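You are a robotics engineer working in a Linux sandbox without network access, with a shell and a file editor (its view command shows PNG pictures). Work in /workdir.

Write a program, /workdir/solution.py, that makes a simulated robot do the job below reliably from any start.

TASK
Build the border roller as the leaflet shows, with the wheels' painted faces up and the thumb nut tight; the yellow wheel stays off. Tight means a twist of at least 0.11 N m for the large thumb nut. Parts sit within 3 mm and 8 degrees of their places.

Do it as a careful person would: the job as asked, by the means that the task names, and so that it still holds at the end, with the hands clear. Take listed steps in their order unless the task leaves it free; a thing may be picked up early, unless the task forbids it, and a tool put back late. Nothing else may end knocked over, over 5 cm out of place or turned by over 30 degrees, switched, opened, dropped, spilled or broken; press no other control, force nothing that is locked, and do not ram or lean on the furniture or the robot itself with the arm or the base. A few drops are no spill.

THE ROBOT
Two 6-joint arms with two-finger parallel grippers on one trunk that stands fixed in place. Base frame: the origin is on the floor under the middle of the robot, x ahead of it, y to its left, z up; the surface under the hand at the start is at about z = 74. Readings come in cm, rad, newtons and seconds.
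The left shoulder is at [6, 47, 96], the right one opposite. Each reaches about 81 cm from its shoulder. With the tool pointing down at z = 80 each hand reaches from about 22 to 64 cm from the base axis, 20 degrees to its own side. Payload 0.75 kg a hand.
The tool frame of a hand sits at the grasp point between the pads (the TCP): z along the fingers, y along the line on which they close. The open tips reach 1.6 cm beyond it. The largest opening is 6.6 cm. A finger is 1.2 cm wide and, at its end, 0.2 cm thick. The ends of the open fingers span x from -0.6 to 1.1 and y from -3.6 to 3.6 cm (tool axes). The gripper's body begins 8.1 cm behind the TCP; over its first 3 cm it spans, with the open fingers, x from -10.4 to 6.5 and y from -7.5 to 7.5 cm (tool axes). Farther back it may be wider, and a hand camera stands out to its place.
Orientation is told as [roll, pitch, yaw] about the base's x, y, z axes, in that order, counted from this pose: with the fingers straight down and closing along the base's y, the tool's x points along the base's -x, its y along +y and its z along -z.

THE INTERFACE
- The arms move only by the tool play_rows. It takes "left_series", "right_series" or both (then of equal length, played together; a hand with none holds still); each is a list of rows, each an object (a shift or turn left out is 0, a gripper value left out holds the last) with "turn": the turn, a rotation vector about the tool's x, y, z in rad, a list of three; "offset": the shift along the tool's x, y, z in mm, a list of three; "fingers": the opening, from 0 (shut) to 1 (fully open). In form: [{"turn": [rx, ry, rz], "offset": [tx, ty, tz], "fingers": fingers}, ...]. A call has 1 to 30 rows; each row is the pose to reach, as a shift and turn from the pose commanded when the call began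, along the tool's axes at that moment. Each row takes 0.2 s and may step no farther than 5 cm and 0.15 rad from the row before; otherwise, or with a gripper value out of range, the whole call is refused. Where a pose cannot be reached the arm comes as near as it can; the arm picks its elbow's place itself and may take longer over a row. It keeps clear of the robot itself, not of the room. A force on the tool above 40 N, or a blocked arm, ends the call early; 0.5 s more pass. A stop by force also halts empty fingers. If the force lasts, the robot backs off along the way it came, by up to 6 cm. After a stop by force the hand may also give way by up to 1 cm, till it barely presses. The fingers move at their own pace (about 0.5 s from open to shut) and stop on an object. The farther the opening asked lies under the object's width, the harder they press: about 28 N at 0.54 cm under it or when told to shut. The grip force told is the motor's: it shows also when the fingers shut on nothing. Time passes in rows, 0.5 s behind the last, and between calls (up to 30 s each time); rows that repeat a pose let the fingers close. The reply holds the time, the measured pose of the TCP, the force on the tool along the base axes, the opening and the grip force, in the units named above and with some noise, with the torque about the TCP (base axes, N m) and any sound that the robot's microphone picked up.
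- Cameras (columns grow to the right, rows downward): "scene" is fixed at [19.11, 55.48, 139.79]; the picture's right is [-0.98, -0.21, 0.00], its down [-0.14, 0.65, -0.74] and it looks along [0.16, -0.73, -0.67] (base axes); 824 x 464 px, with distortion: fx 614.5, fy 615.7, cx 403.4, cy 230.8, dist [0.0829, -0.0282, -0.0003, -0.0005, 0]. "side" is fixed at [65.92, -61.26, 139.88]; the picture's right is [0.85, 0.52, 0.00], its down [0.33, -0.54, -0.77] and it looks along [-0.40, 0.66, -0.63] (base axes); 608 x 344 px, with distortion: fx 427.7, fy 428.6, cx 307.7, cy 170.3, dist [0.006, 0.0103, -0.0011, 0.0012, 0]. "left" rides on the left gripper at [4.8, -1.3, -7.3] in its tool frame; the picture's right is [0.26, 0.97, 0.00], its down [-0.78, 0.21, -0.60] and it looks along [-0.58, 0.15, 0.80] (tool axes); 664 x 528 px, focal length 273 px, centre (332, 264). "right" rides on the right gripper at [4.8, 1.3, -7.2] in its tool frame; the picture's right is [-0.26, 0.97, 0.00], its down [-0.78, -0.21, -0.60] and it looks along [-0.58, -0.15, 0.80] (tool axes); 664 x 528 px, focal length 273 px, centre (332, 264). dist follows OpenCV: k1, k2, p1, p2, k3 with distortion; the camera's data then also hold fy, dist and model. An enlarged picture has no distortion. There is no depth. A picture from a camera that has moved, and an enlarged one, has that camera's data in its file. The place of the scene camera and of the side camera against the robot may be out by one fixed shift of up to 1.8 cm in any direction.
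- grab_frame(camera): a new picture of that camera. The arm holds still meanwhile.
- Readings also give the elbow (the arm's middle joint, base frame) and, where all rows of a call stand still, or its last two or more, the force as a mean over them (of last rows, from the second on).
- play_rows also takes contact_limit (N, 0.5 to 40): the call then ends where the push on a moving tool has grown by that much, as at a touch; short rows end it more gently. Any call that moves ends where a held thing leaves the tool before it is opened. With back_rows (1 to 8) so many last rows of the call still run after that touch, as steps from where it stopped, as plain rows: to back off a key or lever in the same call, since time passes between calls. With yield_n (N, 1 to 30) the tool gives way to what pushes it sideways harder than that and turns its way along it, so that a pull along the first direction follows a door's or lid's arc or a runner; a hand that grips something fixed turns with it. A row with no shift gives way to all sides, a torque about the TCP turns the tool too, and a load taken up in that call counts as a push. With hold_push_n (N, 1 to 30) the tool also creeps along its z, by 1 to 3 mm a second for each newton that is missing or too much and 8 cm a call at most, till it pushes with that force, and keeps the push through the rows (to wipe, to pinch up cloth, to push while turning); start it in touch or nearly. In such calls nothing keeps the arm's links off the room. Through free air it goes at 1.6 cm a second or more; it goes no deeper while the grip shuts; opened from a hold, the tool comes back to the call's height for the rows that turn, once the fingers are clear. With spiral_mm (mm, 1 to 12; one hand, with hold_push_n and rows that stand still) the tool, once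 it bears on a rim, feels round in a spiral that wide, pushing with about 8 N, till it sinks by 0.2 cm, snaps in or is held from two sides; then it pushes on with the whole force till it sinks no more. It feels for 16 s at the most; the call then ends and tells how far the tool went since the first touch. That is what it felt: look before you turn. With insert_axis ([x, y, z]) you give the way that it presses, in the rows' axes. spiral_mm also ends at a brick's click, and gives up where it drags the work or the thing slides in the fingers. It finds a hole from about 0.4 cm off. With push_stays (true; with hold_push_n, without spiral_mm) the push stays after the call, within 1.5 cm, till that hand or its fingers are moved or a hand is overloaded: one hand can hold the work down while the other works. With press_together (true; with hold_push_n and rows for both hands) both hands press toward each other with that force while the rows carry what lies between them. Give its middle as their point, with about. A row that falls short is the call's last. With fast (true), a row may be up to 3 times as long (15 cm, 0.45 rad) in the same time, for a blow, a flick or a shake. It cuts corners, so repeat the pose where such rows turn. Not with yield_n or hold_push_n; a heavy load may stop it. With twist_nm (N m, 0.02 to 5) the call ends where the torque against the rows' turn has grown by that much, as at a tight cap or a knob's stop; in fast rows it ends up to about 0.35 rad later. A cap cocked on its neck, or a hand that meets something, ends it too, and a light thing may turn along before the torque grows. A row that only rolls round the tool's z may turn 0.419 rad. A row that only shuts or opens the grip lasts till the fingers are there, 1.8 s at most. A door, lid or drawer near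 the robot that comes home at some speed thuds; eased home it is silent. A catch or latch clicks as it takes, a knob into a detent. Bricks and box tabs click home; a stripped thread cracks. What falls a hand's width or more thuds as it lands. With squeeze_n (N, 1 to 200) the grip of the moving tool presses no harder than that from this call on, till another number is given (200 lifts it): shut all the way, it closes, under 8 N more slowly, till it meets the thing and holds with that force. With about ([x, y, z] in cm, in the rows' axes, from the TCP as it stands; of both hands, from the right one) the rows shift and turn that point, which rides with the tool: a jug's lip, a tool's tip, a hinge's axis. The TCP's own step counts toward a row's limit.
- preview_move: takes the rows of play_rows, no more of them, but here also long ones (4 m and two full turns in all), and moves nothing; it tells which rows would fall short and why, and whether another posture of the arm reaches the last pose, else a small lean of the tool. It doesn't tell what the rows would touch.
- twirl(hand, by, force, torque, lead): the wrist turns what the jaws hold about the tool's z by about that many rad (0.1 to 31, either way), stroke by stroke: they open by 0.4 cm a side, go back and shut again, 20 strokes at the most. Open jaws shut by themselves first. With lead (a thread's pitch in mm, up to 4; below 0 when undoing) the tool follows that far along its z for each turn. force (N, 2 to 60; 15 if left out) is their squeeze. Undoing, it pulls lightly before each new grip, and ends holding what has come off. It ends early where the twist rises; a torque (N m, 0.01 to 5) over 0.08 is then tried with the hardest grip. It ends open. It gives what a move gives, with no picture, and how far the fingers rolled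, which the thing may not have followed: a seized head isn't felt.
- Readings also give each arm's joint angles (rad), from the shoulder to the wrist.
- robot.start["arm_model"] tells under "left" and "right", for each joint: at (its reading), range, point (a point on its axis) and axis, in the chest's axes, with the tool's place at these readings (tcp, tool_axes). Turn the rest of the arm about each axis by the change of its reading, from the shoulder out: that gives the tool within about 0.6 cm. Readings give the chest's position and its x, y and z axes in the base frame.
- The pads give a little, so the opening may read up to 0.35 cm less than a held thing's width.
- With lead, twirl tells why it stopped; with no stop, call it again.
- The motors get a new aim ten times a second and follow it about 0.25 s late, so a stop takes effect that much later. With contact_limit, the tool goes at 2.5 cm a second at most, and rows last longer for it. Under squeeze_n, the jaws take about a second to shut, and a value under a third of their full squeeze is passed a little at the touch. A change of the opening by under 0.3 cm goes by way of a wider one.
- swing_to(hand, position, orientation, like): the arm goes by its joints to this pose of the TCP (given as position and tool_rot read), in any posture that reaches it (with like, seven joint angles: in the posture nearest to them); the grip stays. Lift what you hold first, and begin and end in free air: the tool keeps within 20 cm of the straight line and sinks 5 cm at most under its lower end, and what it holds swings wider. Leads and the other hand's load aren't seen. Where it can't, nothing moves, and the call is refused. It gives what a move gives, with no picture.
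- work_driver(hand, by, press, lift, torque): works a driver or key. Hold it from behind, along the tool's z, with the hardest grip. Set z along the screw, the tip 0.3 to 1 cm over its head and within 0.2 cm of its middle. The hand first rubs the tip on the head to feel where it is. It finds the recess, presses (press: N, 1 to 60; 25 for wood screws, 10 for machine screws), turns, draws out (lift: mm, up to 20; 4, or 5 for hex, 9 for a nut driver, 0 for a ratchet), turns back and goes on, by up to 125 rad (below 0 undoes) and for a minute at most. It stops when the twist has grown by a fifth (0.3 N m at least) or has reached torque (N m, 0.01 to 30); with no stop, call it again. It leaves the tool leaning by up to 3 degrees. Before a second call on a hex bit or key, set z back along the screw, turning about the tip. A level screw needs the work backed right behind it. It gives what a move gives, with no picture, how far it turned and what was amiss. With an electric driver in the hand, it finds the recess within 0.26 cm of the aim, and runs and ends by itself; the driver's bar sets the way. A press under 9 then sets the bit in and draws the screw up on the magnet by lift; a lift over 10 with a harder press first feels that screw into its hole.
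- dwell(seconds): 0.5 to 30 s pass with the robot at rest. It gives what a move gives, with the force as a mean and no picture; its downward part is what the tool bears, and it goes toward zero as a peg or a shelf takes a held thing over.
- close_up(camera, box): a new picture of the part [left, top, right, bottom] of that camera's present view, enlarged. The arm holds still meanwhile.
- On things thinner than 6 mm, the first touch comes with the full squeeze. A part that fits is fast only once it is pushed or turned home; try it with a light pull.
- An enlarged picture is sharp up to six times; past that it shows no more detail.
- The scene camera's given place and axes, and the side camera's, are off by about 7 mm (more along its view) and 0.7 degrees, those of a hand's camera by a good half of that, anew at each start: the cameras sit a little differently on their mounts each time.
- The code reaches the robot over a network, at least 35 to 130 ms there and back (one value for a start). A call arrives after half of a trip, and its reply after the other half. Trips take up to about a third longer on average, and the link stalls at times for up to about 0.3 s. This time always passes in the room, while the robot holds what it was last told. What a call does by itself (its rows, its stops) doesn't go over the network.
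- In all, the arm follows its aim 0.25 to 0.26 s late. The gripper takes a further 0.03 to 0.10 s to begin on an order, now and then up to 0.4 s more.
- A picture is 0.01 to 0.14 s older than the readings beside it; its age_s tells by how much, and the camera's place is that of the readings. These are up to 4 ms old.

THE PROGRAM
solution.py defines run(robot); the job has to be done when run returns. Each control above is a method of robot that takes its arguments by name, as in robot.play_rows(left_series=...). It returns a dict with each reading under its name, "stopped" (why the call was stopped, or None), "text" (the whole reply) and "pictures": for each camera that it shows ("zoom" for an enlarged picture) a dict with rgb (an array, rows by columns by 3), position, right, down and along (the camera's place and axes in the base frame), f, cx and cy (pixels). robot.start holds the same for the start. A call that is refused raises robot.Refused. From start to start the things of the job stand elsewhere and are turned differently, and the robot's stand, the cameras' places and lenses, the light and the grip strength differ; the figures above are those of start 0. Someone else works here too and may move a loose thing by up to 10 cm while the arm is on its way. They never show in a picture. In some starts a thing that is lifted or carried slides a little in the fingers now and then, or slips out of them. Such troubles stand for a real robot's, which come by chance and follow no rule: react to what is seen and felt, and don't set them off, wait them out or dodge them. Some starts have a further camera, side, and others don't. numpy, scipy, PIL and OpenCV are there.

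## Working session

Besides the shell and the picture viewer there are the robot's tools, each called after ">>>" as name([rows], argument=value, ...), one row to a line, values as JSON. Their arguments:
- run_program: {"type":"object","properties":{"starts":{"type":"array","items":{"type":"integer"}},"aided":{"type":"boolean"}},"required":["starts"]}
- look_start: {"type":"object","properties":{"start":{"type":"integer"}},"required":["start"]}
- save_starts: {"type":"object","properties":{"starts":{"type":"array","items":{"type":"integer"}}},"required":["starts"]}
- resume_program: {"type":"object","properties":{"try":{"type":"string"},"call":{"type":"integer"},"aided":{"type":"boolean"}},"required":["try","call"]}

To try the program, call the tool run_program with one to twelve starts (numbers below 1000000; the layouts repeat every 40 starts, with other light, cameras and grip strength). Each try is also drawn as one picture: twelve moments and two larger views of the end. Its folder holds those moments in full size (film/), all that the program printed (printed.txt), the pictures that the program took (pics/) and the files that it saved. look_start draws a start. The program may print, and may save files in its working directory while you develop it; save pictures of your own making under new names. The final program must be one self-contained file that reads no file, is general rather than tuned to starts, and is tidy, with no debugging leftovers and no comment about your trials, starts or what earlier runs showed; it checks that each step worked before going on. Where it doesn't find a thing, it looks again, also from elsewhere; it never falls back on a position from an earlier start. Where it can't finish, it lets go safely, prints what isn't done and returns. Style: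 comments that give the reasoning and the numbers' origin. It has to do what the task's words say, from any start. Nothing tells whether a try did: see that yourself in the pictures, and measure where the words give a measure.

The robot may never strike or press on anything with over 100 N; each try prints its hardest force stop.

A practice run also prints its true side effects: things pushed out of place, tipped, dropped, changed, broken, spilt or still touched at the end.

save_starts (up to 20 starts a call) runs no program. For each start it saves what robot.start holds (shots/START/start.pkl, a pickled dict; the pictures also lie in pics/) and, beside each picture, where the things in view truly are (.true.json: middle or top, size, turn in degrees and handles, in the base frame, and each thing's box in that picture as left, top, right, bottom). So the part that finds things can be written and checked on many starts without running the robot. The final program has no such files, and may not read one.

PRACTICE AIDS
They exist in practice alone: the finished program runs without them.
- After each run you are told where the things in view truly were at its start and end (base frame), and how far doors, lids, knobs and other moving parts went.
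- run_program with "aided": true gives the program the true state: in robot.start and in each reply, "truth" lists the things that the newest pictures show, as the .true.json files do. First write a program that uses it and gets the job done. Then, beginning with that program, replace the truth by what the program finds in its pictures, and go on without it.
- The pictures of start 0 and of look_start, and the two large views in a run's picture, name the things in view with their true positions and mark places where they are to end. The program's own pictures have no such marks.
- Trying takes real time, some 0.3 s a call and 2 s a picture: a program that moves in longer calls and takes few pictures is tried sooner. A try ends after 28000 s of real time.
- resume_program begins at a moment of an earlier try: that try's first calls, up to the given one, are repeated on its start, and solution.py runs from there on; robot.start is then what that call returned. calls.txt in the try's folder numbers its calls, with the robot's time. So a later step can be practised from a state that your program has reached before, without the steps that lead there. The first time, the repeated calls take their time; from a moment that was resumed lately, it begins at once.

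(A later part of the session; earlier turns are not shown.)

```bash
cd /workdir; cat src/c_find.py src/d_plan.py
```

```text
# ---------------------------------------------------------------- finding the things

# The table is searched on this grid, which spans what the two arms reach.
CELL = 0.2
GRID = np.stack(np.meshgrid(np.arange(12, 72, CELL), np.arange(-42, 42, CELL), [TABLE], indexing="ij"), -1)[:, :, 0]

# The handle's half width along its length, from the axle.
HANDLE_LENGTH = 17.8
HANDLE_OUTLINE = [(2.2, 0.95), (4.5, 0.95), (11, 1.45), (16.4, 1.35), (17.4, 1.0), (HANDLE_LENGTH, 0)]

Sighting = namedtuple("Sighting", "thing view pixel")


class Thing:
    """A part that stands on the table. p is the middle of its top face, for the handle the
    axle's tip; `way` is the heading from the axle along the handle."""

    def __init__(self, kind, p, way=0.0):
        self.kind, self.shape, self.way = kind, SHAPES[kind], way
        self.p = at(p, self.shape.height)

    @property
    def end(self):
        """The other end of its middle line, which for a round part is a point."""
        return self.p + (HANDLE_LENGTH - GRIP.radius if self.kind == "handle" else 1e-6) * heading(self.way)


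def band(image, inner, outer):
    """The mean of a grid image over a ring round each cell."""
    steps = np.arange(-int(outer / CELL), int(outer / CELL) + 1) * CELL
    distance = np.hypot(*np.meshgrid(steps, steps))
    kernel = ((distance >= inner) & (distance <= outer)).astype(np.float32)
    return cv2.filter2D(image.astype(np.float32), -1, kernel / kernel.sum())


def peaks(score, least):
    """The grid points of a score's peaks, the best first."""
    cells = np.argwhere((score == ndimage.maximum_filter(score, 11)) & (score > least))
    found = []
    for cell in sorted(map(tuple, cells), key=lambda cell: -score[cell]):
        if all(flat_distance(GRID[cell], other) > 2 for other in found):
            found.append(GRID[cell])
    return found


def learn_camera(arm, views):
    """The mat fills most of the table, so its colour is the median of what is not dark.
    What is dark from every pose is the arm's own fingers."""
    colours = np.vstack([view.sample(GRID[100:215:3, 125:295:3], view.raw).reshape(-1, 3) for view in views])
    light = colours.mean(1)
    arm.mat_colour = np.median(colours[light > 0.5 * np.percentile(light, 80)], axis=0)
    lightest = np.max([view.raw.mean(2) for view in views], axis=0) / arm.mat_colour.mean()
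    arm.clear = cv2.erode((lightest > 0.55).astype(np.float32), np.ones((9, 9)))


def find_wheels(views, kinds):
    """Sightings of the wheels. An uncalibrated arm sees a thing up to 6 cm off its place,
    but there is one wheel of each colour, so the colour tells which sightings go together."""
    seen = {kind: [] for kind in kinds}
    for view in views:
        top = view.sample(GRID + WHEEL.height * UP)
        for kind in kinds:
            painted = hue_distance(top, PAINTS[kind]) < 0.4
            for point in peaks(band(painted, 1.3, 2.1) - band(painted, 0, 0.9), 0.6)[:3]:
                centre, _, match = view.fit(WHEEL, point + WHEEL.height * UP, 0.4)
                if match > 0.5 and view.kind_at(WHEEL, centre) == kind:
                    seen[kind].append((view, centre))
    sightings = []
    for kind, found in seen.items():
        groups = [[(view, b) for view, b in found if flat_distance(a, b) < 7] for _, a in found]
        group = max(groups, key=len, default=[])
        if group:
            wheel = Thing(kind, np.median([centre for _, centre in group], axis=0))
            sightings += [Sighting(wheel, view, view.project(centre)) for view, centre in group]
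    return sightings


def calibrate(arms, sightings):
    """Finds each arm's errors and the things' places together, so that the sightings of a
    thing from all poses of both arms agree. Returns the sightings that do."""
    things = list(dict.fromkeys(s.thing for s in sightings))
    # What the task tells of the errors: 2 to 6 degrees in all, and a camera some
    # millimetres and under a degree off its mount. The places are hardly held at all.
    spread = np.r_[np.radians([2, 1.5, 1.5, 3, 2, 3]), [0.5] * 3, np.radians([0.4] * 3)]
    spread = np.r_[spread, spread, [20] * 2 * len(things)]
    expected = np.concatenate([np.zeros(24)] + [thing.p[:2] for thing in things])

    def misses(x):
        """In units of 0.3 pixels of the whole picture, the scatter of a fit."""
        errors = dict(zip(arms, x[:24].reshape(2, 12)))
        points = {thing: np.r_[xy, thing.p[2]] for thing, xy in zip(things, x[24:].reshape(-1, 2))}
        poses = {view: view.arm.camera_pose(view.q, errors[view.arm]) for view in {s.view for s in sightings}}
        return np.array([(s.view.project(points[s.thing], poses[s.view]) - s.pixel)
                         * s.view.arm.picture["f"] / s.view.f / 0.3 for s in sightings])

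    def residuals(x, softness):
        miss = misses(x)
        miss /= (1 + (miss ** 2).sum(1, keepdims=True) / softness ** 2) ** 0.25
        return np.r_[miss.ravel(), (x - expected) / spread]

    x = np.r_[arms[0].errors, arms[1].errors, expected[24:]]
    for softness, cut in ((10, 30), (3, 6), (3, 6)):
        x = least_squares(residuals, x, args=(softness,), x_scale="jac", max_nfev=15).x
        sightings = [s for s, miss in zip(sightings, misses(x)) if np.linalg.norm(miss) < cut]
        if len(sightings) < 10:
            raise Trouble("the parts are not seen well enough to calibrate the arms")
    for arm, errors in zip(arms, x[:24].reshape(2, 12)):
        arm.errors = errors
    for thing, xy in zip(things, x[24:].reshape(-1, 2)):
        thing.p = at(xy, thing.shape.height)
    calibrate.rms = misses(x).std() * .3 #DEV
    return sightings


def plan_view(views):
    """The table from above: the median of all views at the height of the low parts. Tall
    things and prints on the slanting leaflet lie elsewhere in each view, and fade."""
    level = GRID + 0.7 * UP
    stack = np.array([view.sample(level) for view in views])
    shown = np.array([view.sample(level, view.arm.clear) > 0.99 for view in views])
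    stack[~shown] = np.inf
    middle = (shown.sum(0) // 2)[None, :, :, None]
    return np.nan_to_num(np.take_along_axis(np.sort(stack, axis=0), middle, 0)[0], posinf=0)


def is_ground(colour):
    """Grey mat or the wooden table beside it."""
    return ((hue_distance(colour, GREY) < 0.17) | (hue_distance(colour, WOOD) < 0.17)) & (colour.mean(-1) > 0.45)


def showing(views, point, radius):
    """The views that have the ground round that point clear of the fingers, and not too aslant."""
    around = point + radius * heading(np.arange(6.0))[None]
    return [view for view in views if view.sample(around, view.arm.clear).min() > 0.99
            and flat_distance(view.c, point) < 1.5 * (view.c[2] - TABLE)]


def find_small_parts(views, plan):
    """Sightings of spacers and nut: spots darker or yellower than the ground round them,
    whose rims fit in most views that show them."""
    ground = cv2.medianBlur(np.clip(150 * plan, 1, 255).astype(np.uint8), 25) / 150
    share = plan / ground
    spots = {"spacer": share.mean(2) < 0.75, "nut": share[..., 2] < 0.75 * share[..., 1]}
    sightings = []
    for kind, spot in spots.items():
        shape = SHAPES[kind]
        for point in peaks(band(spot, 0, shape.radius) - band(spot, 1.8, 2.4), 0.45)[:20]:
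            near = showing(views, point, 1.5)
            fits = [(view, *view.fit(shape, at(point, shape.height), 0.8)) for view in near]
            fits = [(view, centre) for view, centre, _, match in fits
                    if match > 0.55 and view.kind_at(shape, centre) == kind
                    and is_ground(view.colour(at(centre, 0.7), 2.0))]
            if fits and len(fits) >= len(near) / 2:
                thing = Thing(kind, np.median([centre for _, centre in fits], axis=0))
                sightings += [Sighting(thing, view, view.project(centre)) for view, centre in fits]
    return sightings


def find_handle(views, plan):
    """The handle's outline, tried at all headings: brown inside, ground outside. The head
    counts by being anything but ground, since wheels may cover it."""
    brown = ((hue_distance(plan, BROWN) < 0.19) & (plan.mean(2) < 0.75)).astype(np.float32)
    ground = is_ground(plan) * (1 - brown)
    head = band(1 - ground, 1.2, 1.9)
    steps = np.arange(-100, 101) * CELL
    x, y = np.meshgrid(steps, steps, indexing="ij")
    scores = {}
    for way in np.radians(np.arange(-180, 180, 3)):
        along, across = x * np.cos(way) + y * np.sin(way), np.abs(y * np.cos(way) - x * np.sin(way))
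        outside = np.where(along < HANDLE_LENGTH, across - np.interp(along, *zip(*HANDLE_OUTLINE)),
                           np.hypot(along - HANDLE_LENGTH, across))
        inner, outer = (along > 2.8) & (outside < 0), (along > 2.8) & (outside > 0.2) & (outside < 1.2)
        score = (cv2.filter2D(brown, -1, inner / inner.sum(), borderType=cv2.BORDER_CONSTANT)
                 * cv2.filter2D(ground, -1, outer / outer.sum(), borderType=cv2.BORDER_CONSTANT) * (1 + head) / 2)
        cell = np.unravel_index(score.argmax(), score.shape)
        scores[Thing("handle", GRID[cell], way)] = score[cell]

    def support(handle):
        """The outline fits nearly as well end for end, but the head's rim does not."""
        top = at(handle.p, HEAD.height)
        matches = sorted(view.fit(HEAD, top, 1.5)[2] for view in showing(views, top, 2.5))
        find_handle.all.append((round(float(scores[handle]), 2), np.round(matches, 2))) #DEV
        return scores[handle] + np.mean(matches[-3:] or [0])

    find_handle.all = [] #DEV
    best = max(scores, key=scores.get)
    find_handle.score = scores[best] #DEV
    turned = max((handle for handle in scores if np.cos(handle.way - best.way) < 0), key=scores.get)
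    return max(best, turned, key=support) if scores[best] > 0.45 else None


# ---------------------------------------------------------------- room to move

REACH = 59.3            # shoulder to wrist; the arm is straight at 60.6
EASY_REACH = 55.5       # beyond this the elbow grows hard to set finely
TRAVEL_HEIGHT = 13.5    # of the fingertips: over the axle (10.3) and the globe segments (10.9)
PLATFORM = 17.5, 10.5   # the front edge and the height of the robot's platform, as preview_move keeps them
AXLE_GRIP = 6.0         # the height at which the handle is gripped by its axle
YAWS = np.radians(np.arange(-180, 180, 15))
LEANS = np.radians([0, 10, 15, 20, 25, 30, 35, 40, -10, -20, -28])
ATTITUDES = attitude(YAWS, LEANS[:, None])

# The underside of the gripper's body, from the task's figures, then the hand camera and the wrist.
BODY = np.array([(x, y, -8.1) for x in np.linspace(-10.4, 6.5, 8) for y in np.linspace(-7.5, 7.5, 7)
                 if x > -6 or abs(y) < 3]
                + [(x, y, -6.6) for x in (3.5, 6.3) for y in (-2.8, 0, 2.8)]
                + [(x, 0, -13) for x in (-10.4, 6.5)]
                + [(x, y, -19) for x, y in ((5, 0), (-5, 0), (0, 5), (0, -5))])
# The least and the wanted room, and the weight of its lack.
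BODY_GAP, FINGER_GAP, PLATFORM_GAP = (0.3, 2.5, 2), (-0.2, 1.0, 10), (-1.0, 1.1, 30)
IMPOSSIBLE = 1000.0


def shortfall(gap, least, wanted, weight):
    """The cost of having less room than wanted."""
    return weight * np.maximum(wanted - gap, 0) ** 2 + IMPOSSIBLE * (gap < least)


def stack_gap(points, tip):
    """From points to the stack under the axle's tip. A touch would topple it, so it counts
    as 1 cm wider than its wheels."""
    offset = points - tip
    return np.maximum(np.hypot(offset[..., 0], offset[..., 1]) - WHEEL.radius - 1, offset[..., 2])


def platform_gap(points):
    """From points to the robot's platform. Below 4 cm its front recedes, as preview_move shows."""
    x, height = points[..., 0], points[..., 2] - TABLE
    return np.maximum(x - PLATFORM[0] + 0.4 * np.maximum(4 - height, 0), height - PLATFORM[1])


def above(p, height):
    """The point that much above p. Next to the platform the first 3 cm slant out from under it."""
    return p + (min(1, height / 3) * max(0, PLATFORM[0] + 3.5 - p[0]), 0, height)


def placed(points, p, R):
    """Points of the tool, at its poses p and R."""
    return p[..., None, :] + points @ np.swapaxes(R, -1, -2)


def finger_points(opening):
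    """The outer edges of the fingers, which widen from their tips to the body. The slopes
    are those at which preview_move lets them near the platform."""
    return np.array([(x, side * (opening / 2 + 0.3 + 0.4 * back), FINGER_TIP - back) for back in (0, 1.6, 3.5, 5.5, 7.5)
                     for x in (-0.6 - 0.36 * back, 1.1 + 0.26 * back) for side in (-1, 1)])


def jaw_opening(shape):
    """0.8 cm of air on each side of the thing, as far as the jaws go."""
    return min(OPENING, 2 * shape.radius + 1.6)


def grip_offset(shape, R):
    """From the middle of a thing's top face to the TCP that grips it with these tool axes.
    The tips' lowest corner stays clear of what the thing stands on; the axle is gripped on
    its plain shank. A round thing would be squeezed out at a pad's edge."""
    sine, cosine = np.abs(R[..., 2, 0]), -R[..., 2, 2]
    tips = (AXLE_GRIP if shape is AXLE else 0.15 if shape is SPACER else 0.3) + 0.6 * sine
    crossing = tips + (0.35 if shape is SPACER else 0.6)    # where the pads' middle line meets the thing's axis
    along = (crossing - tips) / cosine - FINGER_TIP
    return (crossing - shape.height)[..., None] * UP + along[..., None] * R[..., 2] - PAD_MIDDLE * R[..., 0]


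class Room:
    """What stands round the work, as far as the hands can meet it."""

    def __init__(self, plan, things):
        self.failed = []    # arm, place and tool axes of the steps that went wrong
        x, y = GRID[:, 0, 0], GRID[0, :, 1]
        places = np.vstack([(thing.p, thing.end) for thing in things])
        # The leaflet's white foot is not surely told from the mat, so it is taken to begin
        # right behind the farthest thing. The drying board is the wood to the right.
        self.leaflet = places[:, 0].max() + 4
        wood = (hue_distance(plan, BOARD) < 0.3).sum(0) * CELL > 15
        right_end = places[:, 1].min()
        self.board = min(right_end - 3, 1 + max(y[wood & (y < right_end)], default=right_end))
        mat = (hue_distance(plan, GREY) < 0.15) & (plan.mean(2) > 0.6)
        self.left = y[mat[(x > places[:, 0].min()) & (x < self.leaflet)].mean(0) > 0.6].max()
        self.near = max(PLATFORM[0], x[mat[:, (y > self.board) & (y < self.left)].mean(1) > 0.6].min())

    def widen(self, things):
        """Where a thing has since been pushed or has rolled, there is room."""
        for thing in things:
            self.leaflet = max(self.leaflet, thing.p[0] + thing.shape.radius + 1)
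            self.board = min(self.board, thing.p[1] - thing.shape.radius - 1)

    def clearance(self, points, things):
        """How far points are from things and surroundings, the table aside. Leaflet and globe
        segments lean away by 36 and 13 degrees."""
        x, y, height = points[..., 0], points[..., 1], points[..., 2] - TABLE
        gaps = [(self.leaflet - x) * 0.81 + height * 0.59,
                np.maximum(y - self.board + 0.23 * height, height - 11.5),
                platform_gap(points)]
        for thing in things:
            away = line_distance(points, thing.p, thing.end)
            if thing.kind == "handle":
                gaps += [np.maximum(away - HEAD.radius, height - HEAD.height), stack_gap(points, thing.p)]
            else:
                gaps.append(np.maximum(away - thing.shape.radius, height - thing.shape.height))
        return np.min(gaps, axis=0)

    def free(self, points, things):
        """How far points on the table are from the things and from the mat's edge."""
        x, y = points[..., 0], points[..., 1]
        gaps = [x - self.near, self.leaflet - x, y - self.board, self.left - y]
        for thing in things:
            radius = WHEEL.radius if thing.kind == "handle" else thing.shape.radius
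            gaps.append(line_distance(points, thing.p, thing.end) - radius)
        return np.min(gaps, axis=0)

    def cost(self, arm, p, R, opening, things):
        """How awkward poses are: a stretched arm, a rolled wrist, little room for the hand,
        or a failure there before. It includes rising from there to the travel height."""
        wrist = p - WRIST * R[..., 2] - arm.shoulder
        raised = wrist + (TABLE + TRAVEL_HEIGHT + FINGER_TIP - p[..., 2:]) * UP
        stretch = np.maximum(np.linalg.norm(wrist, axis=-1), np.linalg.norm(raised, axis=-1))
        roll = np.abs(arm.roll(p, R))
        body = placed(BODY, p, R)
        body_gap = np.minimum(self.clearance(body, things), body[..., 2] - TABLE + 0.5).min(-1)
        finger_gap = self.clearance(placed(finger_points(opening), p, R), things).min(-1)
        # The robot keeps room for wide open jaws by its own readings, which are up to 1 cm out.
        kept_gap = platform_gap(placed(finger_points(OPENING + 3), p, R)).min(-1)
        # The trace of one set of axes in the other is over 2.9 where they differ by under 18 degrees.
        failures = sum((np.linalg.norm(p - failed_p, axis=-1) < 3) & ((R * failed_R).sum((-1, -2)) > 2.9)
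                       for failed_arm, failed_p, failed_R in self.failed if failed_arm is arm)
        return (shortfall(REACH - stretch, 0, REACH - EASY_REACH, 1) + 0.3 * roll ** 2 + IMPOSSIBLE * (roll > 2.85)
                + shortfall(body_gap, *BODY_GAP) + shortfall(finger_gap, *FINGER_GAP)
                + shortfall(kept_gap, *PLATFORM_GAP) + 8 * failures)

    def grips(self, arm, shape, tops, things, R=ATTITUDES):
        """The cost of gripping a shape whose top is at `tops`, by lean and yaw."""
        if tops.ndim > 1:
            return np.array([self.grips(arm, shape, top, things, R) for top in tops])
        return self.cost(arm, tops + grip_offset(shape, R), R, jaw_opening(shape), things)


# ---------------------------------------------------------------- choosing what to do

ORDER = ["spacer", "blue", "spacer", "green", "spacer", "red", "nut"]    # from the leaflet

HOLD_AT = 14.5          # how far from the axle the second hand holds the handle
HOLD_LEANS = np.radians([20, 28, 36, -20, -28])
ARMS_APART = 19.0       # the gripper's body spans 10.4 to one side and 7.5 to the others

# In the units of Room.cost: leaning the tool, and each extra carry.
LEAN_COST = (np.degrees(LEANS[:, None]) / 10) ** 2
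CARRY_COST = 12.0

# A thing, the arm and the tool axes to pick it up and to put it on. Without a spot it goes on the axle.
Carry = namedtuple("Carry", "cost thing arm pick_R put_R spot", defaults=[None])


def stack_height(count):
    return HEAD.height + sum(SHAPES[kind].height for kind in ORDER[:count])


def cheapest(costs):
    return np.unravel_index(np.argmin(costs), costs.shape)


def view_offset(arm):
    """Where the axle's tip lies in the tool's frame when the camera looks straight down on
    it: well clear of a wheel in the fingers, and 2.5 cm beyond their tips."""
    return np.array([4.3, -1.2 * arm.sign, FINGER_TIP + 2.5])


def hold_poses(tips, ways):
    """The poses in which a hand can hold the handle's far end, leaning away from the axle."""
    ways = np.asarray(ways)[..., None]
    R = attitude(ways + np.pi * (HOLD_LEANS > 0), HOLD_LEANS)
    return at(tips, GRIP.height)[..., None, :] + HOLD_AT * heading(ways) + grip_offset(GRIP, R), R


class Planner:
    """Knows where the things are, and weighs the ways of building."""

    def __init__(self, arms):
        self.arms = arms
        self.parts, self.handle, self.room = [], None, None    # parts: those lying on the table
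        self.built = 0                                         # how much of ORDER is on the axle

    def others(self, *without):
        return [thing for thing in self.parts + [self.handle] if thing not in without]

    def other_arm(self, arm):
        return self.arms[arm is self.arms[0]]

    def spots(self, radius, things):
        """Points 2 cm apart where a thing of that radius has room on the mat."""
        points = GRID[::10, ::10].reshape(-1, 3)
        return points[self.room.free(points, things) > radius]

    def look_costs(self, arm, tips):
        """Of looking straight down on the axle, by yaw."""
        R = ATTITUDES[0]
        return self.room.cost(arm, tips[..., None, :] - R @ view_offset(arm), R, 0, [])

    def reach_costs(self, arm, tips):
        """Of working on the axle's tip with the tool upright."""
        grips = self.room.grips(arm, NUT, tips, [], ATTITUDES[:1])[..., 0, :]
        return np.maximum(self.look_costs(arm, tips), grips).min(-1)

    def hold_costs(self, arm, tips, ways):
        """Of holding the handle, by lean, while the other arm works at the axle."""
        p, R = hold_poses(tips, ways)
        costs = self.room.cost(arm, p, R, jaw_opening(GRIP), [part for part in self.parts if part.kind not in ORDER])
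        wrist, tips = p - WRIST * R[..., 2], tips[..., None, :]
        gaps = line_distance(tips, wrist, arm.shoulder), line_distance(wrist, tips, self.other_arm(arm).shoulder)
        return costs + shortfall(np.minimum(*gaps), ARMS_APART, ARMS_APART + 4, 0.2)

    def screw_costs(self, tips, ways):
        """Of tightening the nut with the left and with the right arm."""
        return np.array([self.reach_costs(arm, tips) + self.hold_costs(self.other_arm(arm), tips, ways).min(-1)
                         for arm in self.arms])

    def crowding(self, part, tips):
        """The cost of picking the part when the axle stands at `tips`."""
        things = self.others(part, self.handle)
        costs = np.min([self.room.grips(arm, part.shape, part.p, things) for arm in self.arms], axis=0) + LEAN_COST
        best = np.unravel_index(np.argsort(costs, axis=None)[:80], costs.shape)
        R = ATTITUDES[best]
        p = part.p + grip_offset(part.shape, R)
        body, fingers = (stack_gap(placed(points, p, R), tips[:, None, None]).min(-1)
                         for points in (BODY, finger_points(jaw_opening(part.shape))))
        return (costs[best] + shortfall(body, *BODY_GAP) + shortfall(fingers, *FINGER_GAP)).min(-1)

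    def route_costs(self, arm, part, tops):
        """Of picking the part at `tops`, and of putting it on the axle, each by lean and yaw.
        The part has to stay level, so the lean is the same for both."""
        picks = self.room.grips(arm, part.shape, tops, self.others(part))
        seat = at(self.handle.p, stack_height(self.built + 1))
        puts = self.room.grips(arm, part.shape, seat, self.others(part, self.handle))
        return picks + LEAN_COST, np.maximum(puts, self.look_costs(arm, self.handle.p)) + LEAN_COST

    def direct(self, arm, part):
        picks, puts = self.route_costs(arm, part, part.p)
        costs = picks.min(1) + puts.min(1)
        lean = costs.argmin()
        return Carry(costs[lean], part, arm, ATTITUDES[lean, picks[lean].argmin()], ATTITUDES[lean, puts[lean].argmin()])

    def relays(self, part):
        """For each arm, the best way to set the part down where it can be taken to the axle."""
        things = self.others(part)
        spots = self.spots(part.shape.radius + 1.5, things)
        spots = at(spots[np.argsort(np.linalg.norm(spots - self.handle.p, axis=1))[:120]], part.shape.height)
        routes = [self.route_costs(arm, part, spots) for arm in self.arms]
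        onward = np.min([(picks.min(-1) + puts.min(-1)).min(-1) for picks, puts in routes], axis=0)
        onward += CARRY_COST + 0.05 * np.linalg.norm(spots - part.p, axis=1)
        for arm in self.arms:
            picks = self.room.grips(arm, part.shape, part.p, things) + LEAN_COST
            puts = self.room.grips(arm, part.shape, spots, things)
            costs = onward[:, None, None] + puts + picks.min(1)[:, None]
            spot, lean, yaw = cheapest(costs)
            yield Carry(costs.min(), part, arm, ATTITUDES[lean, picks[lean].argmin()], ATTITUDES[lean, yaw], spots[spot])

    def next_carry(self):
        parts = [part for part in self.parts if part.kind == ORDER[self.built]]
        options = [self.direct(arm, part) for part in parts for arm in self.arms]
        if min(option.cost for option in options) > CARRY_COST:
            options += [option for part in parts for option in self.relays(part)]
        return min(options, key=lambda option: option.cost)

    def handle_carry(self):
        """The handle is best built on where both arms reach the axle from above and one
        can hold its far end. Returns how to get it there, or None if it may stay."""
        handle, room, parts = self.handle, self.room, self.parts
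        spots = self.spots(HEAD.radius + 1, parts)
        near = [np.linalg.norm(spots - at(arm.shoulder, 0), axis=1) for arm in self.arms]
        tips = np.vstack([handle.p, at(spots[np.argsort(np.max(near, axis=0))[:160]], AXLE.height)])
        steps = np.arange(-8, 9)                     # turns of up to 120 degrees, in steps of YAWS
        turns = steps * (YAWS[1] - YAWS[0])
        ways = handle.way + turns

        # About half of the parts need a relay for each arm that does not reach the axle.
        costs = self.screw_costs(tips[:, None], ways).min(0)
        for arm in self.arms:
            costs += (len(ORDER) - self.built) / 2 * np.minimum(self.reach_costs(arm, tips), CARRY_COST)[:, None]
        costs += sum(self.crowding(part, tips) for part in parts if part.kind in ORDER)[:, None]
        costs += shortfall(tips[:, :1] - PLATFORM[0], 0, 8, 1)    # room for the open fingers at the lowest wheel
        stay = costs[0, steps == 0][0]

        def outlines(share):
            """The handle's middle line at that share of its way, by station and turn."""
            along = np.linspace(0, HANDLE_LENGTH - GRIP.radius, 9)[:, None] * heading(handle.way + share * turns)[:, None]
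            return at(handle.p + share * (tips - handle.p), HEAD.height)[:, None, None] + along

        costs += shortfall(room.free(outlines(1), parts).min(-1) - HEAD.radius, 0.5, 2, 3)
        for share in (0.25, 0.5, 0.75):
            costs += IMPOSSIBLE * (room.clearance(outlines(share), []).min(-1) < HEAD.radius)
        costs += CARRY_COST + 0.05 * np.linalg.norm(tips - handle.p, axis=1)[:, None] + turns ** 2

        # Its weight makes the handle pivot between the pads and trail its far end, unless
        # the jaws close along it, to within about 30 degrees.
        askew = 200 * np.maximum(np.abs(np.cos(YAWS - handle.way)) - 0.35, 0) ** 2
        options = []
        for arm in self.arms:
            picks = room.grips(arm, AXLE, handle.p, []) + LEAN_COST + askew
            puts = room.grips(arm, AXLE, tips, [])
            total = costs[..., None, None] + picks + np.stack([np.roll(puts, -step, -1) for step in steps], 1)
            tip, turn, lean, yaw = cheapest(total)
            R = ATTITUDES[lean, yaw]
            options.append(Carry(total.min(), handle, arm, R, rot(turns[turn] * UP) @ R, tips[tip]))
        best = min(options, key=lambda option: option.cost)
        self.stay = stay #DEV
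        return best if best.cost < stay else None
```

```bash
cd /workdir; sed -n 1,270p src/e_job.py
```

```text
# ---------------------------------------------------------------- the job

# Survey poses of the left hand (x, y, height above the table, yaw, lean), mirrored for the
# right. Together they see all that the arms reach, and they differ enough in every joint to
# tell the joint offsets apart.
SURVEY = [(32, 20, 30, 0.0, -0.35), (46, 22, 28, 0.0, -0.3), (42, 12, 21, 1.6, -0.15),
          (36, 3, 20, -0.3, 0.15), (28, 20, 20, -1.0, 0.0), (46, 12, 20, -2.0, -0.2),
          (44, 8, 19, -3.0, -0.35), (30, 22, 22, -2.8, -0.2)]
PARK = (27, 30, 32)
ATTEMPTS = 12

# The nut drops 0.45 cm over the tip before the thread begins, and runs down 0.6 cm more at
# 1 mm a turn. The wrist rolls 3.05 rad either way, so eight strokes do.
NUT_LEAD_IN = 0.45
NUT_SEATED = stack_height(len(ORDER)) + 0.1    # its top; it bears on the axle's shoulder
NUT_GRIP = FINGER_TIP - 0.9                    # the TCP over its top: the tips stay 0.5 cm off the wheel
STROKE = 2.6
# The twist read includes about 0.05 N m of the wrist's friction and as much of noise, so
# TWIST_ENOUGH, read twice running, leaves a margin over the 0.11 N m asked. The turning goes
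# on to TWIST_AIM unless the fingers slip on the knurl, and never past TWIST_MOST.
TWIST_ENOUGH, TWIST_AIM, TWIST_MOST = 0.22, 0.28, 0.38

Load = namedtuple("Load", "arm thing hold R")    # a thing in the hand, and how it was picked


def grip(arm, shape, **options):
    """Shuts the fingers, waiting again if they are late, and checks what they hold. The pads
    give by up to 0.35 cm."""
    for _ in range(3):
        arm.jaws(0, **options)
        if arm.width < 2 * shape.radius + 0.1:
            break
    say("  grip", arm.width) #DEV
    if not -0.6 < arm.width - 2 * shape.radius < 0.3:
        raise Setback("the fingers did not close on the part")


def draw_back(R):
    """A camera that leans by over 12 degrees would look past what is straight below it, so
    for a look the hand draws back by this much for each cm of its height."""
    return min(0, R[2, 0] + 0.2) * heading(yaw_of(R))


class Job(Planner):
    def __init__(self, robot):
        super().__init__([Arm(robot, "left"), Arm(robot, "right")])
        self.robot = robot
        self.busy = list(self.arms)     # the arms that are not parked
        self.holder = None              # the arm that holds the handle
        self.load = None
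        self.sightings = []
        self.surveys = 0
        self.tight = False

    # ---- getting about

    def rise(self, arm):
        if flat_distance(above(arm.p, 3), arm.p) > 0 and arm.p[2] < TABLE + 5:
            arm.move(above(arm.p, 3))
        lack = TABLE + TRAVEL_HEIGHT + FINGER_TIP - arm.p[2]
        if lack > 1:
            arm.move(arm.p + lack * UP)

    def park(self, arm):
        self.rise(arm)
        p = at((PARK[0], arm.sign * PARK[1]), PARK[2])
        arm.travel(p, attitude(arm.outward(p)))
        self.busy.remove(arm)

    def go_over(self, arm, p, R, opening=None):
        """Brings the hand over p at the travel height, or to p if that is higher."""
        other = self.other_arm(arm)
        if other in self.busy and other is not self.holder:
            self.park(other)
        if arm not in self.busy:
            self.busy.append(arm)
        self.rise(arm)
        if not arm.anchored:
            arm.anchor()
        arm.travel(above(p, max(0, TABLE + TRAVEL_HEIGHT + FINGER_TIP - p[2])), R, opening)

    @contextmanager
    def trying(self, arm, p, R):
        """Notes the pose of a step that goes wrong, so that another is preferred next time."""
        try:
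            yield
        except Setback:
            self.room.failed.append((arm, p, R))
            raise

    # ---- looking

    def survey(self):
        """Looks the table over with both hands, calibrates them and finds the things. The
        poses shift from one survey to the next."""
        views, shift = [], self.surveys % 3
        self.surveys += 1
        for arm in self.arms:
            for x, y, height, yaw, lean in SURVEY:
                p = at((x - 2 * shift, arm.sign * (y + 3 * shift)), height + 2 * shift)
                self.go_over(arm, p, attitude(arm.sign * (yaw + 0.2 * shift), lean), OPENING)
                views.append(arm.look())
            if arm.clear is None:
                learn_camera(arm, views[-len(SURVEY):])
        pickle.dump((self.robot.start, [(v.arm.side, v.q, dict(rgb=v.raw, f=v.f, cx=v.middle[0], cy=v.middle[1])) for v in views]), open(f"survey{self.surveys}.pkl", "wb")) #DEV
        loose = [kind for kind in PAINTS if kind not in ORDER[:self.built]]
        seen = []
        for find in (lambda: find_wheels(views, loose), lambda: find_small_parts(views, plan_view(views))):
            new = find()
            self.sightings = calibrate(self.arms, self.sightings + new)
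            seen += [s for s in new if any(s is kept for kept in self.sightings)]
            for view in views:
                view.update()
        plan = plan_view(views)
        handle = find_handle(views, plan)
        for view in views:
            view.raw = view.rgb = None    # later calibrations need only their poses
        if handle is None:
            raise Setback("the handle is not to be seen")
        self.handle = handle
        self.parts = [part for part in dict.fromkeys(s.thing for s in seen)
                      if flat_distance(part.p, handle.p) > HEAD.radius]
        self.room = self.room or Room(plan, self.others())
        self.room.widen(self.others())
        say("survey", [(t.kind, t.p[:2].round(1).tolist()) for t in self.others()], np.degrees(self.handle.way).round(), find_handle.score, round(calibrate.rms, 2), [round(float(v), 1) for v in list(vars(self.room).values())[1:]]) #DEV
        for a in self.arms: say("  errors", a.errors[:6] * 57.3, a.errors[6:9] * 10, a.errors[9:] * 57.3) #DEV

    def missing(self):
        """The parts still to go on that were not found on the table."""
        return list((Counter(ORDER[self.built:]) - Counter(part.kind for part in self.parts)).elements())

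    def take_stock(self):
        """Surveys, twice if a part does not show. One that is missing may have got onto the
        axle, and the nut may have come off it."""
        for _ in range(2):
            self.survey()
            if any(part.kind == "nut" for part in self.parts):
                self.built = min(self.built, ORDER.index("nut"))
            if self.surveys > 1 and self.built < len(ORDER) and ORDER[self.built] in self.missing():
                costs = np.array([self.look_costs(arm, self.handle.p) for arm in self.arms])
                side, yaw = cheapest(costs)
                if costs.min() < IMPOSSIBLE and self.next_is_on(self.arms[side], ATTITUDES[0, yaw]):
                    self.built += 1
            if not self.missing():
                break

    def find_part(self, arm, part, reach):
        """Looks whether the part is still within `reach` of its place, and notes where."""
        view = arm.look(part.p, part.shape.radius + reach + 0.5)
        centre, _, match = view.fit(part.shape, part.p, reach)
        say("  find", part.kind, 10 * (centre - part.p)[:2], round(match, 2), view.kind_at(part.shape, centre)) #DEV
        if match < 0.4 or view.kind_at(part.shape, centre) != part.kind:
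            raise Setback(f"the {part.kind} part is not where it was")
        part.p = centre

    def find_work(self, view, reach):
        """Finds the handle by the widest face that shows from above: the last wheel's, or
        else the handle's head."""
        count = self.built // 2 * 2
        expected = at(self.handle.p, stack_height(count))
        centre, _, match = view.fit(STACKED_WHEEL if count else HEAD, expected, reach)
        say("  work", 10 * (centre - expected)[:2], round(match, 2)) #DEV
        if match < 0.42:
            raise Setback("the handle is not where it was")
        self.handle.p = at(centre, AXLE.height)

    def look_down(self, arm, R):
        """A view straight down the axle, with the tool upright at the yaw of R."""
        R = attitude(yaw_of(R))
        p = self.handle.p - R @ view_offset(arm)
        self.go_over(arm, p + UP, R)
        arm.move(p, R)
        return arm.look(self.handle.p, 3.0)

    def find_tip(self, arm, R):
        """The axle's tip is small, so the work under it is found first."""
        view = self.look_down(arm, R)
        with self.trying(arm, arm.p, arm.R):
            self.find_work(view, 1.5)
            tip, _, match = view.fit(AXLE, self.handle.p, 0.3)
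            say("  tip", 10 * (tip - self.handle.p)[:2], round(match, 2)) #DEV
            if match < 0.3:
                raise Setback("the axle's tip is not to be seen")
        self.handle.p = tip

    def next_is_on(self, arm, R):
        """Whether the next part sits round the axle at its height, a wheel with its paint up.
        From above, the height shows only in the size, to about 0.3 cm."""
        kind = ORDER[self.built]
        expected = at(self.handle.p, NUT_SEATED + 0.4 if kind == "nut" else stack_height(self.built + 1))
        view = self.look_down(arm, R)
        centre, _, match = view.fit(STACKED[kind], expected, 0.8, 0.6)
        say("  on?", kind, 10 * (centre - expected), round(match, 2), view.kind_at(SHAPES[kind], centre)) #DEV
        return match > 0.4 and view.kind_at(SHAPES[kind], centre) == kind

    def find_in_hand(self, arm, shape, expected):
        """The middle of the held part's top face and its axis, in the tool's frame."""
        centre, axis = arm.p + arm.R @ expected[0], arm.R @ expected[1]
        view = arm.look(centre, shape.radius + 0.9)
        # Edges behind the part can lead a wide search astray, so a narrow one competes with it.
        fits = [view.fit(shape, centre, 0.7 * share, 0.6 * share, 0.3 * share, axis) for share in (0.15, 0.45, 1)]
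        centre, axis, match = max(fits, key=lambda fit: fit[2])
        found = arm.R.T @ (centre - arm.p), arm.R.T @ axis
        say("  in hand", 10 * (found[0] - expected[0]), 57.3 * (found[1] - expected[1]), round(match, 2), "at", found[0], "w", arm.width) #DEV
        if match < 0.5:
            raise Setback("the part does not sit well in the fingers")
        self.load = self.load._replace(hold=found)
        return found

    def find_way(self, arm):
        """Looks across the handle's far end, 2.8 cm wide, for its heading."""
        step = np.radians(0.5)
        turns = step * np.arange(-40, 41)
        points = at(self.handle.p, 1.2) + np.linspace(12, 16, 9)[:, None, None] * heading(self.handle.way + turns)
        brown = np.median(hue_distance(arm.look().sample(points), BROWN), axis=0) < 0.2
        say("  way", "".join(".#"[int(b)] for b in brown), np.degrees(turns[brown].mean())) #DEV
        # The floor beyond the table's edge is brown too: the stretch nearest the middle counts.
        stretches = ndimage.label(brown)[0]
        across = turns[stretches == stretches[np.argmin(np.abs(turns) + ~brown)]]
        if not 2 < step * len(across) * HOLD_AT < 4:
            raise Setback("the handle's far end is not where it was")
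        self.handle.way += across.mean()

    def find_nut(self, arm, height, reach):
        """The middle of the nut's top, on the axle. The work gives a little in the hand that
        holds it, so its place is noted anew."""
        expected = at(self.handle.p, height)
        top, _, match = arm.look(expected, NUT.radius + reach + 0.4).fit(NUT, expected, reach, 0.6)
        say("  nut", 10 * (top - at(self.handle.p, NUT_SEATED)), round(match, 2)) #DEV
        if match < 0.5:
            raise Setback("the nut is not on the axle")
        self.handle.p = at(top, AXLE.height)
        return top

    # ---- handling

    def close_on(self, arm, shape, p, R):
        """Comes down to p in ever shorter steps, each of which corrects the last, and grips."""
        for height in (1.8, 0.7):
            arm.move(above(p, height), R)
        arm.settle(p, R)
        say("  closing", 10 * (arm.p - p)) #DEV
        if np.linalg.norm(arm.p - p) > 0.5:
            raise Setback("the fingers do not get to the part")
        grip(arm, shape)

    def approach(self, arm, thing, R):
        """Comes down over the thing with open fingers, finding it from afar and from near."""
        offset, back = grip_offset(thing.shape, R), draw_back(R)
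        self.go_over(arm, thing.p + offset + TRAVEL_HEIGHT * back, R, jaw_opening(thing.shape))
        if thing is self.handle:
            self.find_work(arm.look(at(thing.p, stack_height(self.built)), 5.0), 2.0)
            arm.move(thing.p + offset + 5.5 * UP + AXLE.height * back, R)
            self.find_work(arm.look(at(thing.p, stack_height(self.built)), 3.5), 0.8)
        else:
            self.find_part(arm, thing, 2.0)
            if back.any():
                self.go_over(arm, thing.p + offset, R)
            arm.move(above(thing.p + offset, 3.5), R)
            self.find_part(arm, thing, 0.8)

    def pick(self, arm, thing, R):
        """Grips the thing. Returns its hold: its top's middle and its axis in the tool's frame."""
        say("PICK", thing.kind, thing.p[:2], arm.side, np.degrees(yaw_of(R)).round(), np.degrees(np.arcsin(-R[2, 0])).round()) #DEV
        offset = grip_offset(thing.shape, R)
        with self.trying(arm, thing.p + offset, R):
            self.approach(arm, thing, R)
            # The robot keeps off its platform by its own readings, which are some millimetres
```

```bash
cd /workdir; sed -n 270,520p src/e_job.py; cat dev/run1.py dev/build.sh dev/sum.sh dev/off.py dev/exp6.py dev/resume_head.py
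```

```text
            # The robot keeps off its platform by its own readings, which are some millimetres
            # out. Right next to it, the 1.2 cm wide fingers may have to grip off the middle.
            for shy in (0, 0.15, 0.3):
                p = thing.p + offset + (shy, 0, 0)
                if arm.reaches(p - (0.1, 0, 0), R):
                    break
                say("  shy", shy) #DEV
            else:
                raise Setback(f"the fingers cannot get at the {thing.kind} part")
            self.close_on(arm, thing.shape, p, R)
        self.load = Load(arm, thing, (arm.R.T @ (thing.p - arm.p), arm.R.T @ UP), R)
        return self.load.hold

    def upright(self, hold, R):
        """The tool axes nearest to R with which the held part stands upright."""
        return rot(np.cross(R @ hold[1], UP)) @ R

    def bring(self, arm, hold, top, R, **options):
        """Moves the held thing's top to that point. Returns how far it is off."""
        arm.move(top - R @ hold[0], R, **options)
        return arm.p + arm.R @ hold[0] - top

    def let_go(self, arm):
        self.load = None
        arm.jaws(arm.width + 1.8)
        self.rise(arm)

    def set_down(self, spot, R):
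        """Sets the load down. The handle travels low, but over the parts even when the arm sags."""
        arm, thing, hold, _ = self.load
        top = at(spot, thing.shape.height)
        if thing is self.handle:
            self.bring(arm, hold, at(arm.p + arm.R @ hold[0], AXLE.height + 4.5), arm.R, pace=1.0)
            self.bring(arm, hold, top + 4.5 * UP, R, pace=1.5)
        else:
            self.go_over(arm, top - R @ hold[0], R)
        R = self.upright(hold, R)
        for height in (2.0, 0.8, -0.1):
            miss = self.bring(arm, hold, above(top, height), R, learn=height > 0)
        say("  set down", 10 * miss) #DEV
        thing.p = at(top + miss, thing.shape.height)
        self.let_go(arm)

    def shift(self, carry):
        """Takes the handle or a part to another spot on the table."""
        say("SHIFT to", carry.spot[:2], np.degrees(wrap(yaw_of(carry.put_R) - yaw_of(carry.pick_R))).round(), "cost", round(carry.cost)) #DEV
        self.pick(carry.arm, carry.thing, carry.pick_R)
        self.set_down(carry.spot, carry.put_R)

    def enter(self, R):
        """Brings the load's hole over the axle's tip and lowers it. Returns the tool's axes
        if it went on, and None if it came to rest on the tip."""
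        arm, part, hold, _ = self.load
        self.find_tip(arm, R)
        entry = self.handle.p + part.shape.height * UP
        self.bring(arm, hold, entry + 2.2 * UP, self.upright(hold, R))
        hold = self.find_in_hand(arm, part.shape, hold)
        R = self.upright(hold, R)
        for height in (1.3, 0.8, 0.4):
            miss = self.bring(arm, hold, entry + height * UP, R)
        say("  aimed", 10 * miss) #DEV
        for depth in (0.0, 0.3, 0.6) if part.kind == "nut" else (0.5, 1.0):
            miss = self.bring(arm, hold, entry - depth * UP, R, pace=0.5, learn=False)
            say("    depth", depth, 10 * miss, arm.reply[arm.side + "_ft_force"]) #DEV
        # A part that rests on the tip holds the hand up, or else gives way in the fingers.
        hold = self.find_in_hand(arm, part.shape, hold)
        sunk = entry[2] - (arm.p + arm.R @ hold[0])[2]
        say("    sunk", round(10 * sunk, 1)) #DEV
        return R if sunk > (NUT_LEAD_IN if part.kind == "nut" else depth) / 2 else None

    def thread(self, carry):
        """Puts a part on the axle: a ring down to the stack, the nut down to the thread."""
        say("THREAD cost", round(carry.cost), np.degrees(yaw_of(carry.put_R)).round()) #DEV
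        arm, part = carry.arm, carry.thing
        hold = self.pick(arm, part, carry.pick_R)
        self.rise(arm)
        self.find_in_hand(arm, part.shape, hold)
        for _ in range(3):
            R = self.enter(carry.put_R)
            if R is not None:
                break
        else:
            raise Setback(f"the {part.kind} part does not go over the axle")
        hold, self.load = self.load.hold, None      # the axle holds it now
        if part.kind != "nut":
            seat = at(self.handle.p, stack_height(self.built + 1) + 0.2)
            for depth, pace in ((1.8, 0.5), (2.6, 0.5), (AXLE.height, 1.5)):
                top = np.maximum(self.handle.p + (part.shape.height - depth) * UP, seat)
                miss = self.bring(arm, hold, top, R, pace=pace, learn=False)
                say("    down", 10 * miss) #DEV
                if miss[2] > 0.7 or top[2] == seat[2]:
                    break
        self.let_go(arm)
        self.parts.remove(part)
        if not self.next_is_on(arm, R):
            raise Setback(f"the {part.kind} part is not on the axle")
        self.built += 1

    def hold_handle(self, arm):
        """Grips the handle's far end, so that the work cannot turn along with the nut."""
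        handle = self.handle
        lean = self.hold_costs(arm, handle.p, handle.way).argmin()
        say("HOLD", arm.side, np.degrees(HOLD_LEANS[lean])) #DEV
        p, R = (values[lean] for values in hold_poses(handle.p, handle.way))
        self.go_over(arm, p + TRAVEL_HEIGHT * draw_back(R), R, OPENING)
        self.find_way(arm)
        p, R = (values[lean] for values in hold_poses(handle.p, handle.way))
        self.go_over(arm, p, R)
        arm.move(p + 4 * UP, R)
        self.close_on(arm, GRIP, p, R)
        arm.relax()
        self.holder = arm

    def reach_nut(self, arm):
        """Comes down from free air until the open fingers stand round the nut."""
        R = attitude(arm.outward(self.handle.p) + STROKE)
        self.go_over(arm, self.handle.p, R, jaw_opening(NUT))
        top = self.find_nut(arm, NUT_SEATED + 0.3, 1.2)
        for height in (2.5, 1.0, 0.3):
            arm.move(top + (NUT_GRIP + height) * UP, R)
        return top

    def grip_nut(self, arm, top, squeeze):
        """Rolls the open fingers back and grips the nut afresh. Returns where its top is."""
        arm.relax()
        arm.roll_to(-STROKE, 0.4)
        top = self.find_nut(arm, top[2] - TABLE, 0.6)
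        arm.settle(top + NUT_GRIP * UP, attitude(yaw_of(arm.R)))
        say("   moved", 10 * (arm.p - top - NUT_GRIP * UP)) #DEV
        arm.relax()
        grip(arm, NUT, squeeze_n=squeeze)
        return top

    def run_down(self, arm):
        """Turns the nut stroke by stroke until the twist rises. The grip is light, but firm
        enough for twice the twist that ends the stroke."""
        top = self.reach_nut(arm)
        for _ in range(12):
            last, top = top, self.grip_nut(arm, top, 20)
            if top[2] > last[2] - 0.03 and top[2] - TABLE > NUT_SEATED + 0.3:
                # The thread has not taken yet: bear on it with a few newtons.
                arm.move(arm.p - 0.15 * UP, learn=False)
            free = arm.roll_to(STROKE, 0.3, twist_nm=0.1)
            if arm.width < NUT.radius:
                raise Setback("the fingers slipped off the nut")
            arm.jaws(jaw_opening(NUT))
            if not free:
                return
        raise Setback("the nut does not run down")

    def tighten(self, arm):
        """Turns the nut in small steps with the hardest grip. Returns whether it is tight."""
        top = self.grip_nut(arm, self.reach_nut(arm), 200)
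        twists = [0.0, 0.0]
        if top[2] - TABLE < NUT_SEATED + 0.4:
            for step in range(1, 25):
                if not arm.roll_to(-STROKE + 0.03 * step, 0.1):
                    break
                twists.append(arm.twist)
                if (twists[-1] > TWIST_MOST or min(twists[-2:]) > TWIST_AIM
                        or sum(twist > TWIST_ENOUGH for twist in twists) > 5):
                    break
        arm.jaws(jaw_opening(NUT))
        say("  TWIST", max(map(min, twists, twists[1:])), twists) #DEV
        return twists[-1] > TWIST_MOST or max(map(min, twists, twists[1:])) > TWIST_ENOUGH

    def screw(self):
        """One hand holds the handle while the other runs the nut down and tightens it."""
        costs = self.screw_costs(self.handle.p, self.handle.way)
        if costs.min() >= IMPOSSIBLE:
            raise Trouble("the handle lies where it cannot be held while the nut is turned")
        arm = self.arms[costs.argmin()]
        say("SCREW", arm.side, costs) #DEV
        self.hold_handle(self.other_arm(arm))
        for _ in range(4):
            self.run_down(arm)
            self.tight = self.tighten(arm)
            if self.tight:
                return
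        raise Setback("the nut does not come tight")

    def free_hands(self):
        """Puts a load back where it was picked, lets go of all else, and gets the hands into free air."""
        if self.load and self.load.arm.width > 0.3:
            self.set_down(self.load.thing.p, self.load.R)
        self.load = None
        for arm in sorted(self.busy, key=lambda arm: arm is self.holder):
            arm.jaws(arm.width + 1.8, squeeze_n=200)
            self.rise(arm)
            arm.anchor()
            if self.holder:
                self.park(arm)
        self.holder = None

    def build(self):
        """From wherever the work stands to its end."""
        self.take_stock()
        for _ in range(3):
            carry = self.handle_carry() if stack_height(self.built) < AXLE_GRIP else None
            if carry is None:
                break
            self.shift(carry)
            self.take_stock()    # the handle may have turned in the grip, or brushed a part
        relays = 0
        while self.built < len(ORDER):
            if not any(part.kind == ORDER[self.built] for part in self.parts):
                self.take_stock()
            if not any(part.kind == ORDER[self.built] for part in self.parts):
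                raise Trouble(f"the {ORDER[self.built]} part is not to be seen")
            carry = self.next_carry()
            if carry.cost >= IMPOSSIBLE or relays > 2:
                raise Trouble(f"the {carry.thing.kind} part cannot be brought to the axle")
            if carry.spot is None:
                self.thread(carry)
                relays = 0
            else:
                self.shift(carry)
                relays += 1
        self.screw()


def run(robot):
    job = Job(robot)
    for _ in range(ATTEMPTS):
        try:
            job.free_hands()
            job.build()
            break
        except (Setback, robot.Refused) as setback:
            print(f"Looking again: {setback}.")
            say("SETBACK", setback) #DEV
        except Trouble as trouble:
            print(f"Giving up: {trouble}.")
            say("TROUBLE", trouble) #DEV
            break
    for _ in range(3):
        try:
            job.free_hands()
            for arm in list(job.busy):
                job.park(arm)
            break
        except (Setback, Trouble, robot.Refused) as setback:
            print(f"While clearing the hands: {setback}.")
    if job.tight:
        print("The roller is built and its nut is tight.")
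    else:
        print("Not done:", ", ".join([f"putting on the {kind} part" for kind in ORDER[job.built:]] + ["tightening the nut"]) + ".")


_run = run
def run(robot):
    try:
        _run(robot)
    finally:
        pickle.dump((LOG, VIEWS, FITS), open("log.pkl", "wb"))
#!/bin/bash
# build.sh RUNFILE : dev build
cd /workdir; cat src/a_base.py src/b_see.py src/c_find.py src/d_plan.py src/e_job.py $@ > solution.py; python3 -c "import ast;ast.parse(open('solution.py').read())"
#!/bin/bash
# sum.sh RUN : notable events of each try
for d in /workdir/runs/$1_start*; do echo "== $(basename $d) $(grep -c survey $d/dev.txt) surveys; way $(grep '  way' $d/dev.txt | awk '{printf "%.1f ", $4}'); twist $(grep TWIST $d/dev.txt | awk '{printf "%s ", $3}')"; grep "SHIFT\|SETBACK\|TROUBLE\|STOPPED\|FAR OFF\|shy" $d/dev.txt | cut -c1-${2:-170} | head -${3:-12}; done
"""offline harness: load the sources and a recorded survey"""
import sys,pickle,glob,numpy as np
sys.path.insert(0,'/workdir/dev')
from PIL import Image
from util import truth,start
np.set_printoptions(precision=2,suppress=True,linewidth=200)
def load_src(g,names):
    for n in names: exec(compile(open(f'/workdir/src/{n}.py').read(),n,'exec'),g)
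class Fake:
    def __init__(s,st): s.start=st
def survey(g,s,run='009'):
    st,out=pickle.load(open(f'/workdir/runs/{run}_start{s}/survey.pkl','rb'))
    arms={h:g['Arm'](Fake(st),h) for h in('left','right')}
    views=[]
    for h,q,p in out:
        arms[h].q=q;views.append(g['View'](p,arms[h]))
    for a in arms.values(): g['learn_camera'](a,[v for v in views if v.arm is a])
    for v in views: v.update()
    return arms,views
STARTS=[3,4,9,13,18,22,27,31,33,35,36,37]
def parts(s):
    T=truth(s%40);P={}
    for t in T:
        n=t['name'];k={'black spacer':'spacer','blue wave wheel':'blue','green tree wheel':'green','red hill wheel':'red','yellow road wheel':'yellow','large thumb nut':'nut','roller handle':'handle'}.get(n)
        if k: P.setdefault(k,[]).append(t)
    return P
def save(ims,cols,path='/workdir/dev/m.png'):
    ims=[np.clip(i,0,255).astype('u1') for i in ims]
    ims=[np.dstack([i]*3) if i.ndim==2 else i for i in ims]
    h=max(i.shape[0] for i in ims);w=max(i.shape[1] for i in ims)
    ims=[np.pad(i,((0,h-i.shape[0]),(0,w-i.shape[1]),(0,0))) for i in ims]
    while len(ims)%cols: ims.append(ims[0]*0)
    Image.fromarray(np.vstack([np.hstack(ims[i:i+cols]) for i in range(0,len(ims),cols)])).save(path)
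def resurvey(g,run,n=1,quiet=True):
    """replays survey n of a run folder up to the plan view"""
    g['say']=(lambda *a:None) if quiet else print
    st,out=pickle.load(open(f'/workdir/runs/{run}/survey{n}.pkl','rb'))
    arms={h:g['Arm'](Fake(st),h) for h in('left','right')}
    import re
    L=[l for l in open(f'/workdir/runs/{run}/dev.txt') if 'errors' in l][2*n-2:2*n]
    for a,l in zip(arms.values(),L):
        v=np.array(re.findall(r'-?\d+\.\d*',l.split('errors')[1]),float);a.errors=np.r_[v[:6]/57.3,v[6:9]/10,v[9:]/57.3]
    views=[]
    for h,q,p in out:
        arms[h].q=q;views.append(g['View'](p,arms[h]))
    for a in arms.values(): g['learn_camera'](a,[v for v in views if v.arm is a])
    for v in views: v.update()
    return arms,views

def run(robot):
    job = Job(robot)
    job.free_hands()
    job.take_stock()
    carry = job.handle_carry()
    if carry is None: return
    def truth(tag):
        r = robot.grab_frame(camera="scene")
        T = r["truth"]; T = T["things"] if isinstance(T, dict) else T
        h = [t for t in T if "handle" in t["name"]]
        a = carry.arm
        print(tag, [(t["centre"], t["yaw"], t["tilt"], t["foot_top_z"]) for t in h], "tool yaw", np.degrees(yaw_of(a.R)).round(1), "lean", np.degrees(np.arcsin(-a.R[2, 0])).round(1), a.width, a.reply[a.side + "_grasp_force"], "SHORT" if "out of reach" in a.reply["text"] else "", flush=True)
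    print("closing vs way", np.degrees(wrap(2 * (yaw_of(carry.pick_R) + np.pi / 2 - job.handle.way)) / 2).round(), "turn", np.degrees(wrap(yaw_of(carry.put_R) - yaw_of(carry.pick_R))).round())
    bring = job.bring
    def b(*a, **k):
        r = bring(*a, **k); truth("  bring"); return r
    job.bring = b
    truth("  start")
    job.shift(carry)
    truth("  end  ")


def load(robot, name):
    S = pickle.load(open(name, "rb"))
    class F: start = S["start"]
    job = Job(F); job.robot = robot
    for k, a in enumerate(job.arms):
        a.robot = robot; a.errors, a.lag, a.command, a.mat_colour, a.clear = (S[n][k] for n in ("errors", "lag", "command", "mat", "clear")); a._take(robot.start)
    job.busy = [a for a in job.arms if a.side in S["busy"]]
    job.holder = ([a for a in job.arms if a.side == S.get("holder")] + [None])[0]
    T = [Thing(*t) for t in S["things"]]; job.parts, job.handle = T[:-1], T[-1]
    job.room = Room.__new__(Room); vars(job.room).update(S["room"]); job.built = S["built"]; job.S = S
    return job


def dump(job, name, **more):
    S = dict(errors=[a.errors for a in job.arms], lag=[a.lag for a in job.arms], command=[a.command for a in job.arms], mat=[a.mat_colour for a in job.arms], clear=[a.clear for a in job.arms],
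             busy=[a.side for a in job.busy], things=[(t.kind, t.p, t.way) for t in job.others()], room=vars(job.room), built=job.built, start=job.S["start"] if hasattr(job, "S") else job.robot.start,
             holder=job.holder and job.holder.side, **more)
    pickle.dump(S, open(name, "wb"))


def brief(reply, side):
    return " | ".join(l for l in reply["text"].split("\n") if not l.startswith(("chest", "left" if side == "right" else "right")) and "elbow" not in l)
```

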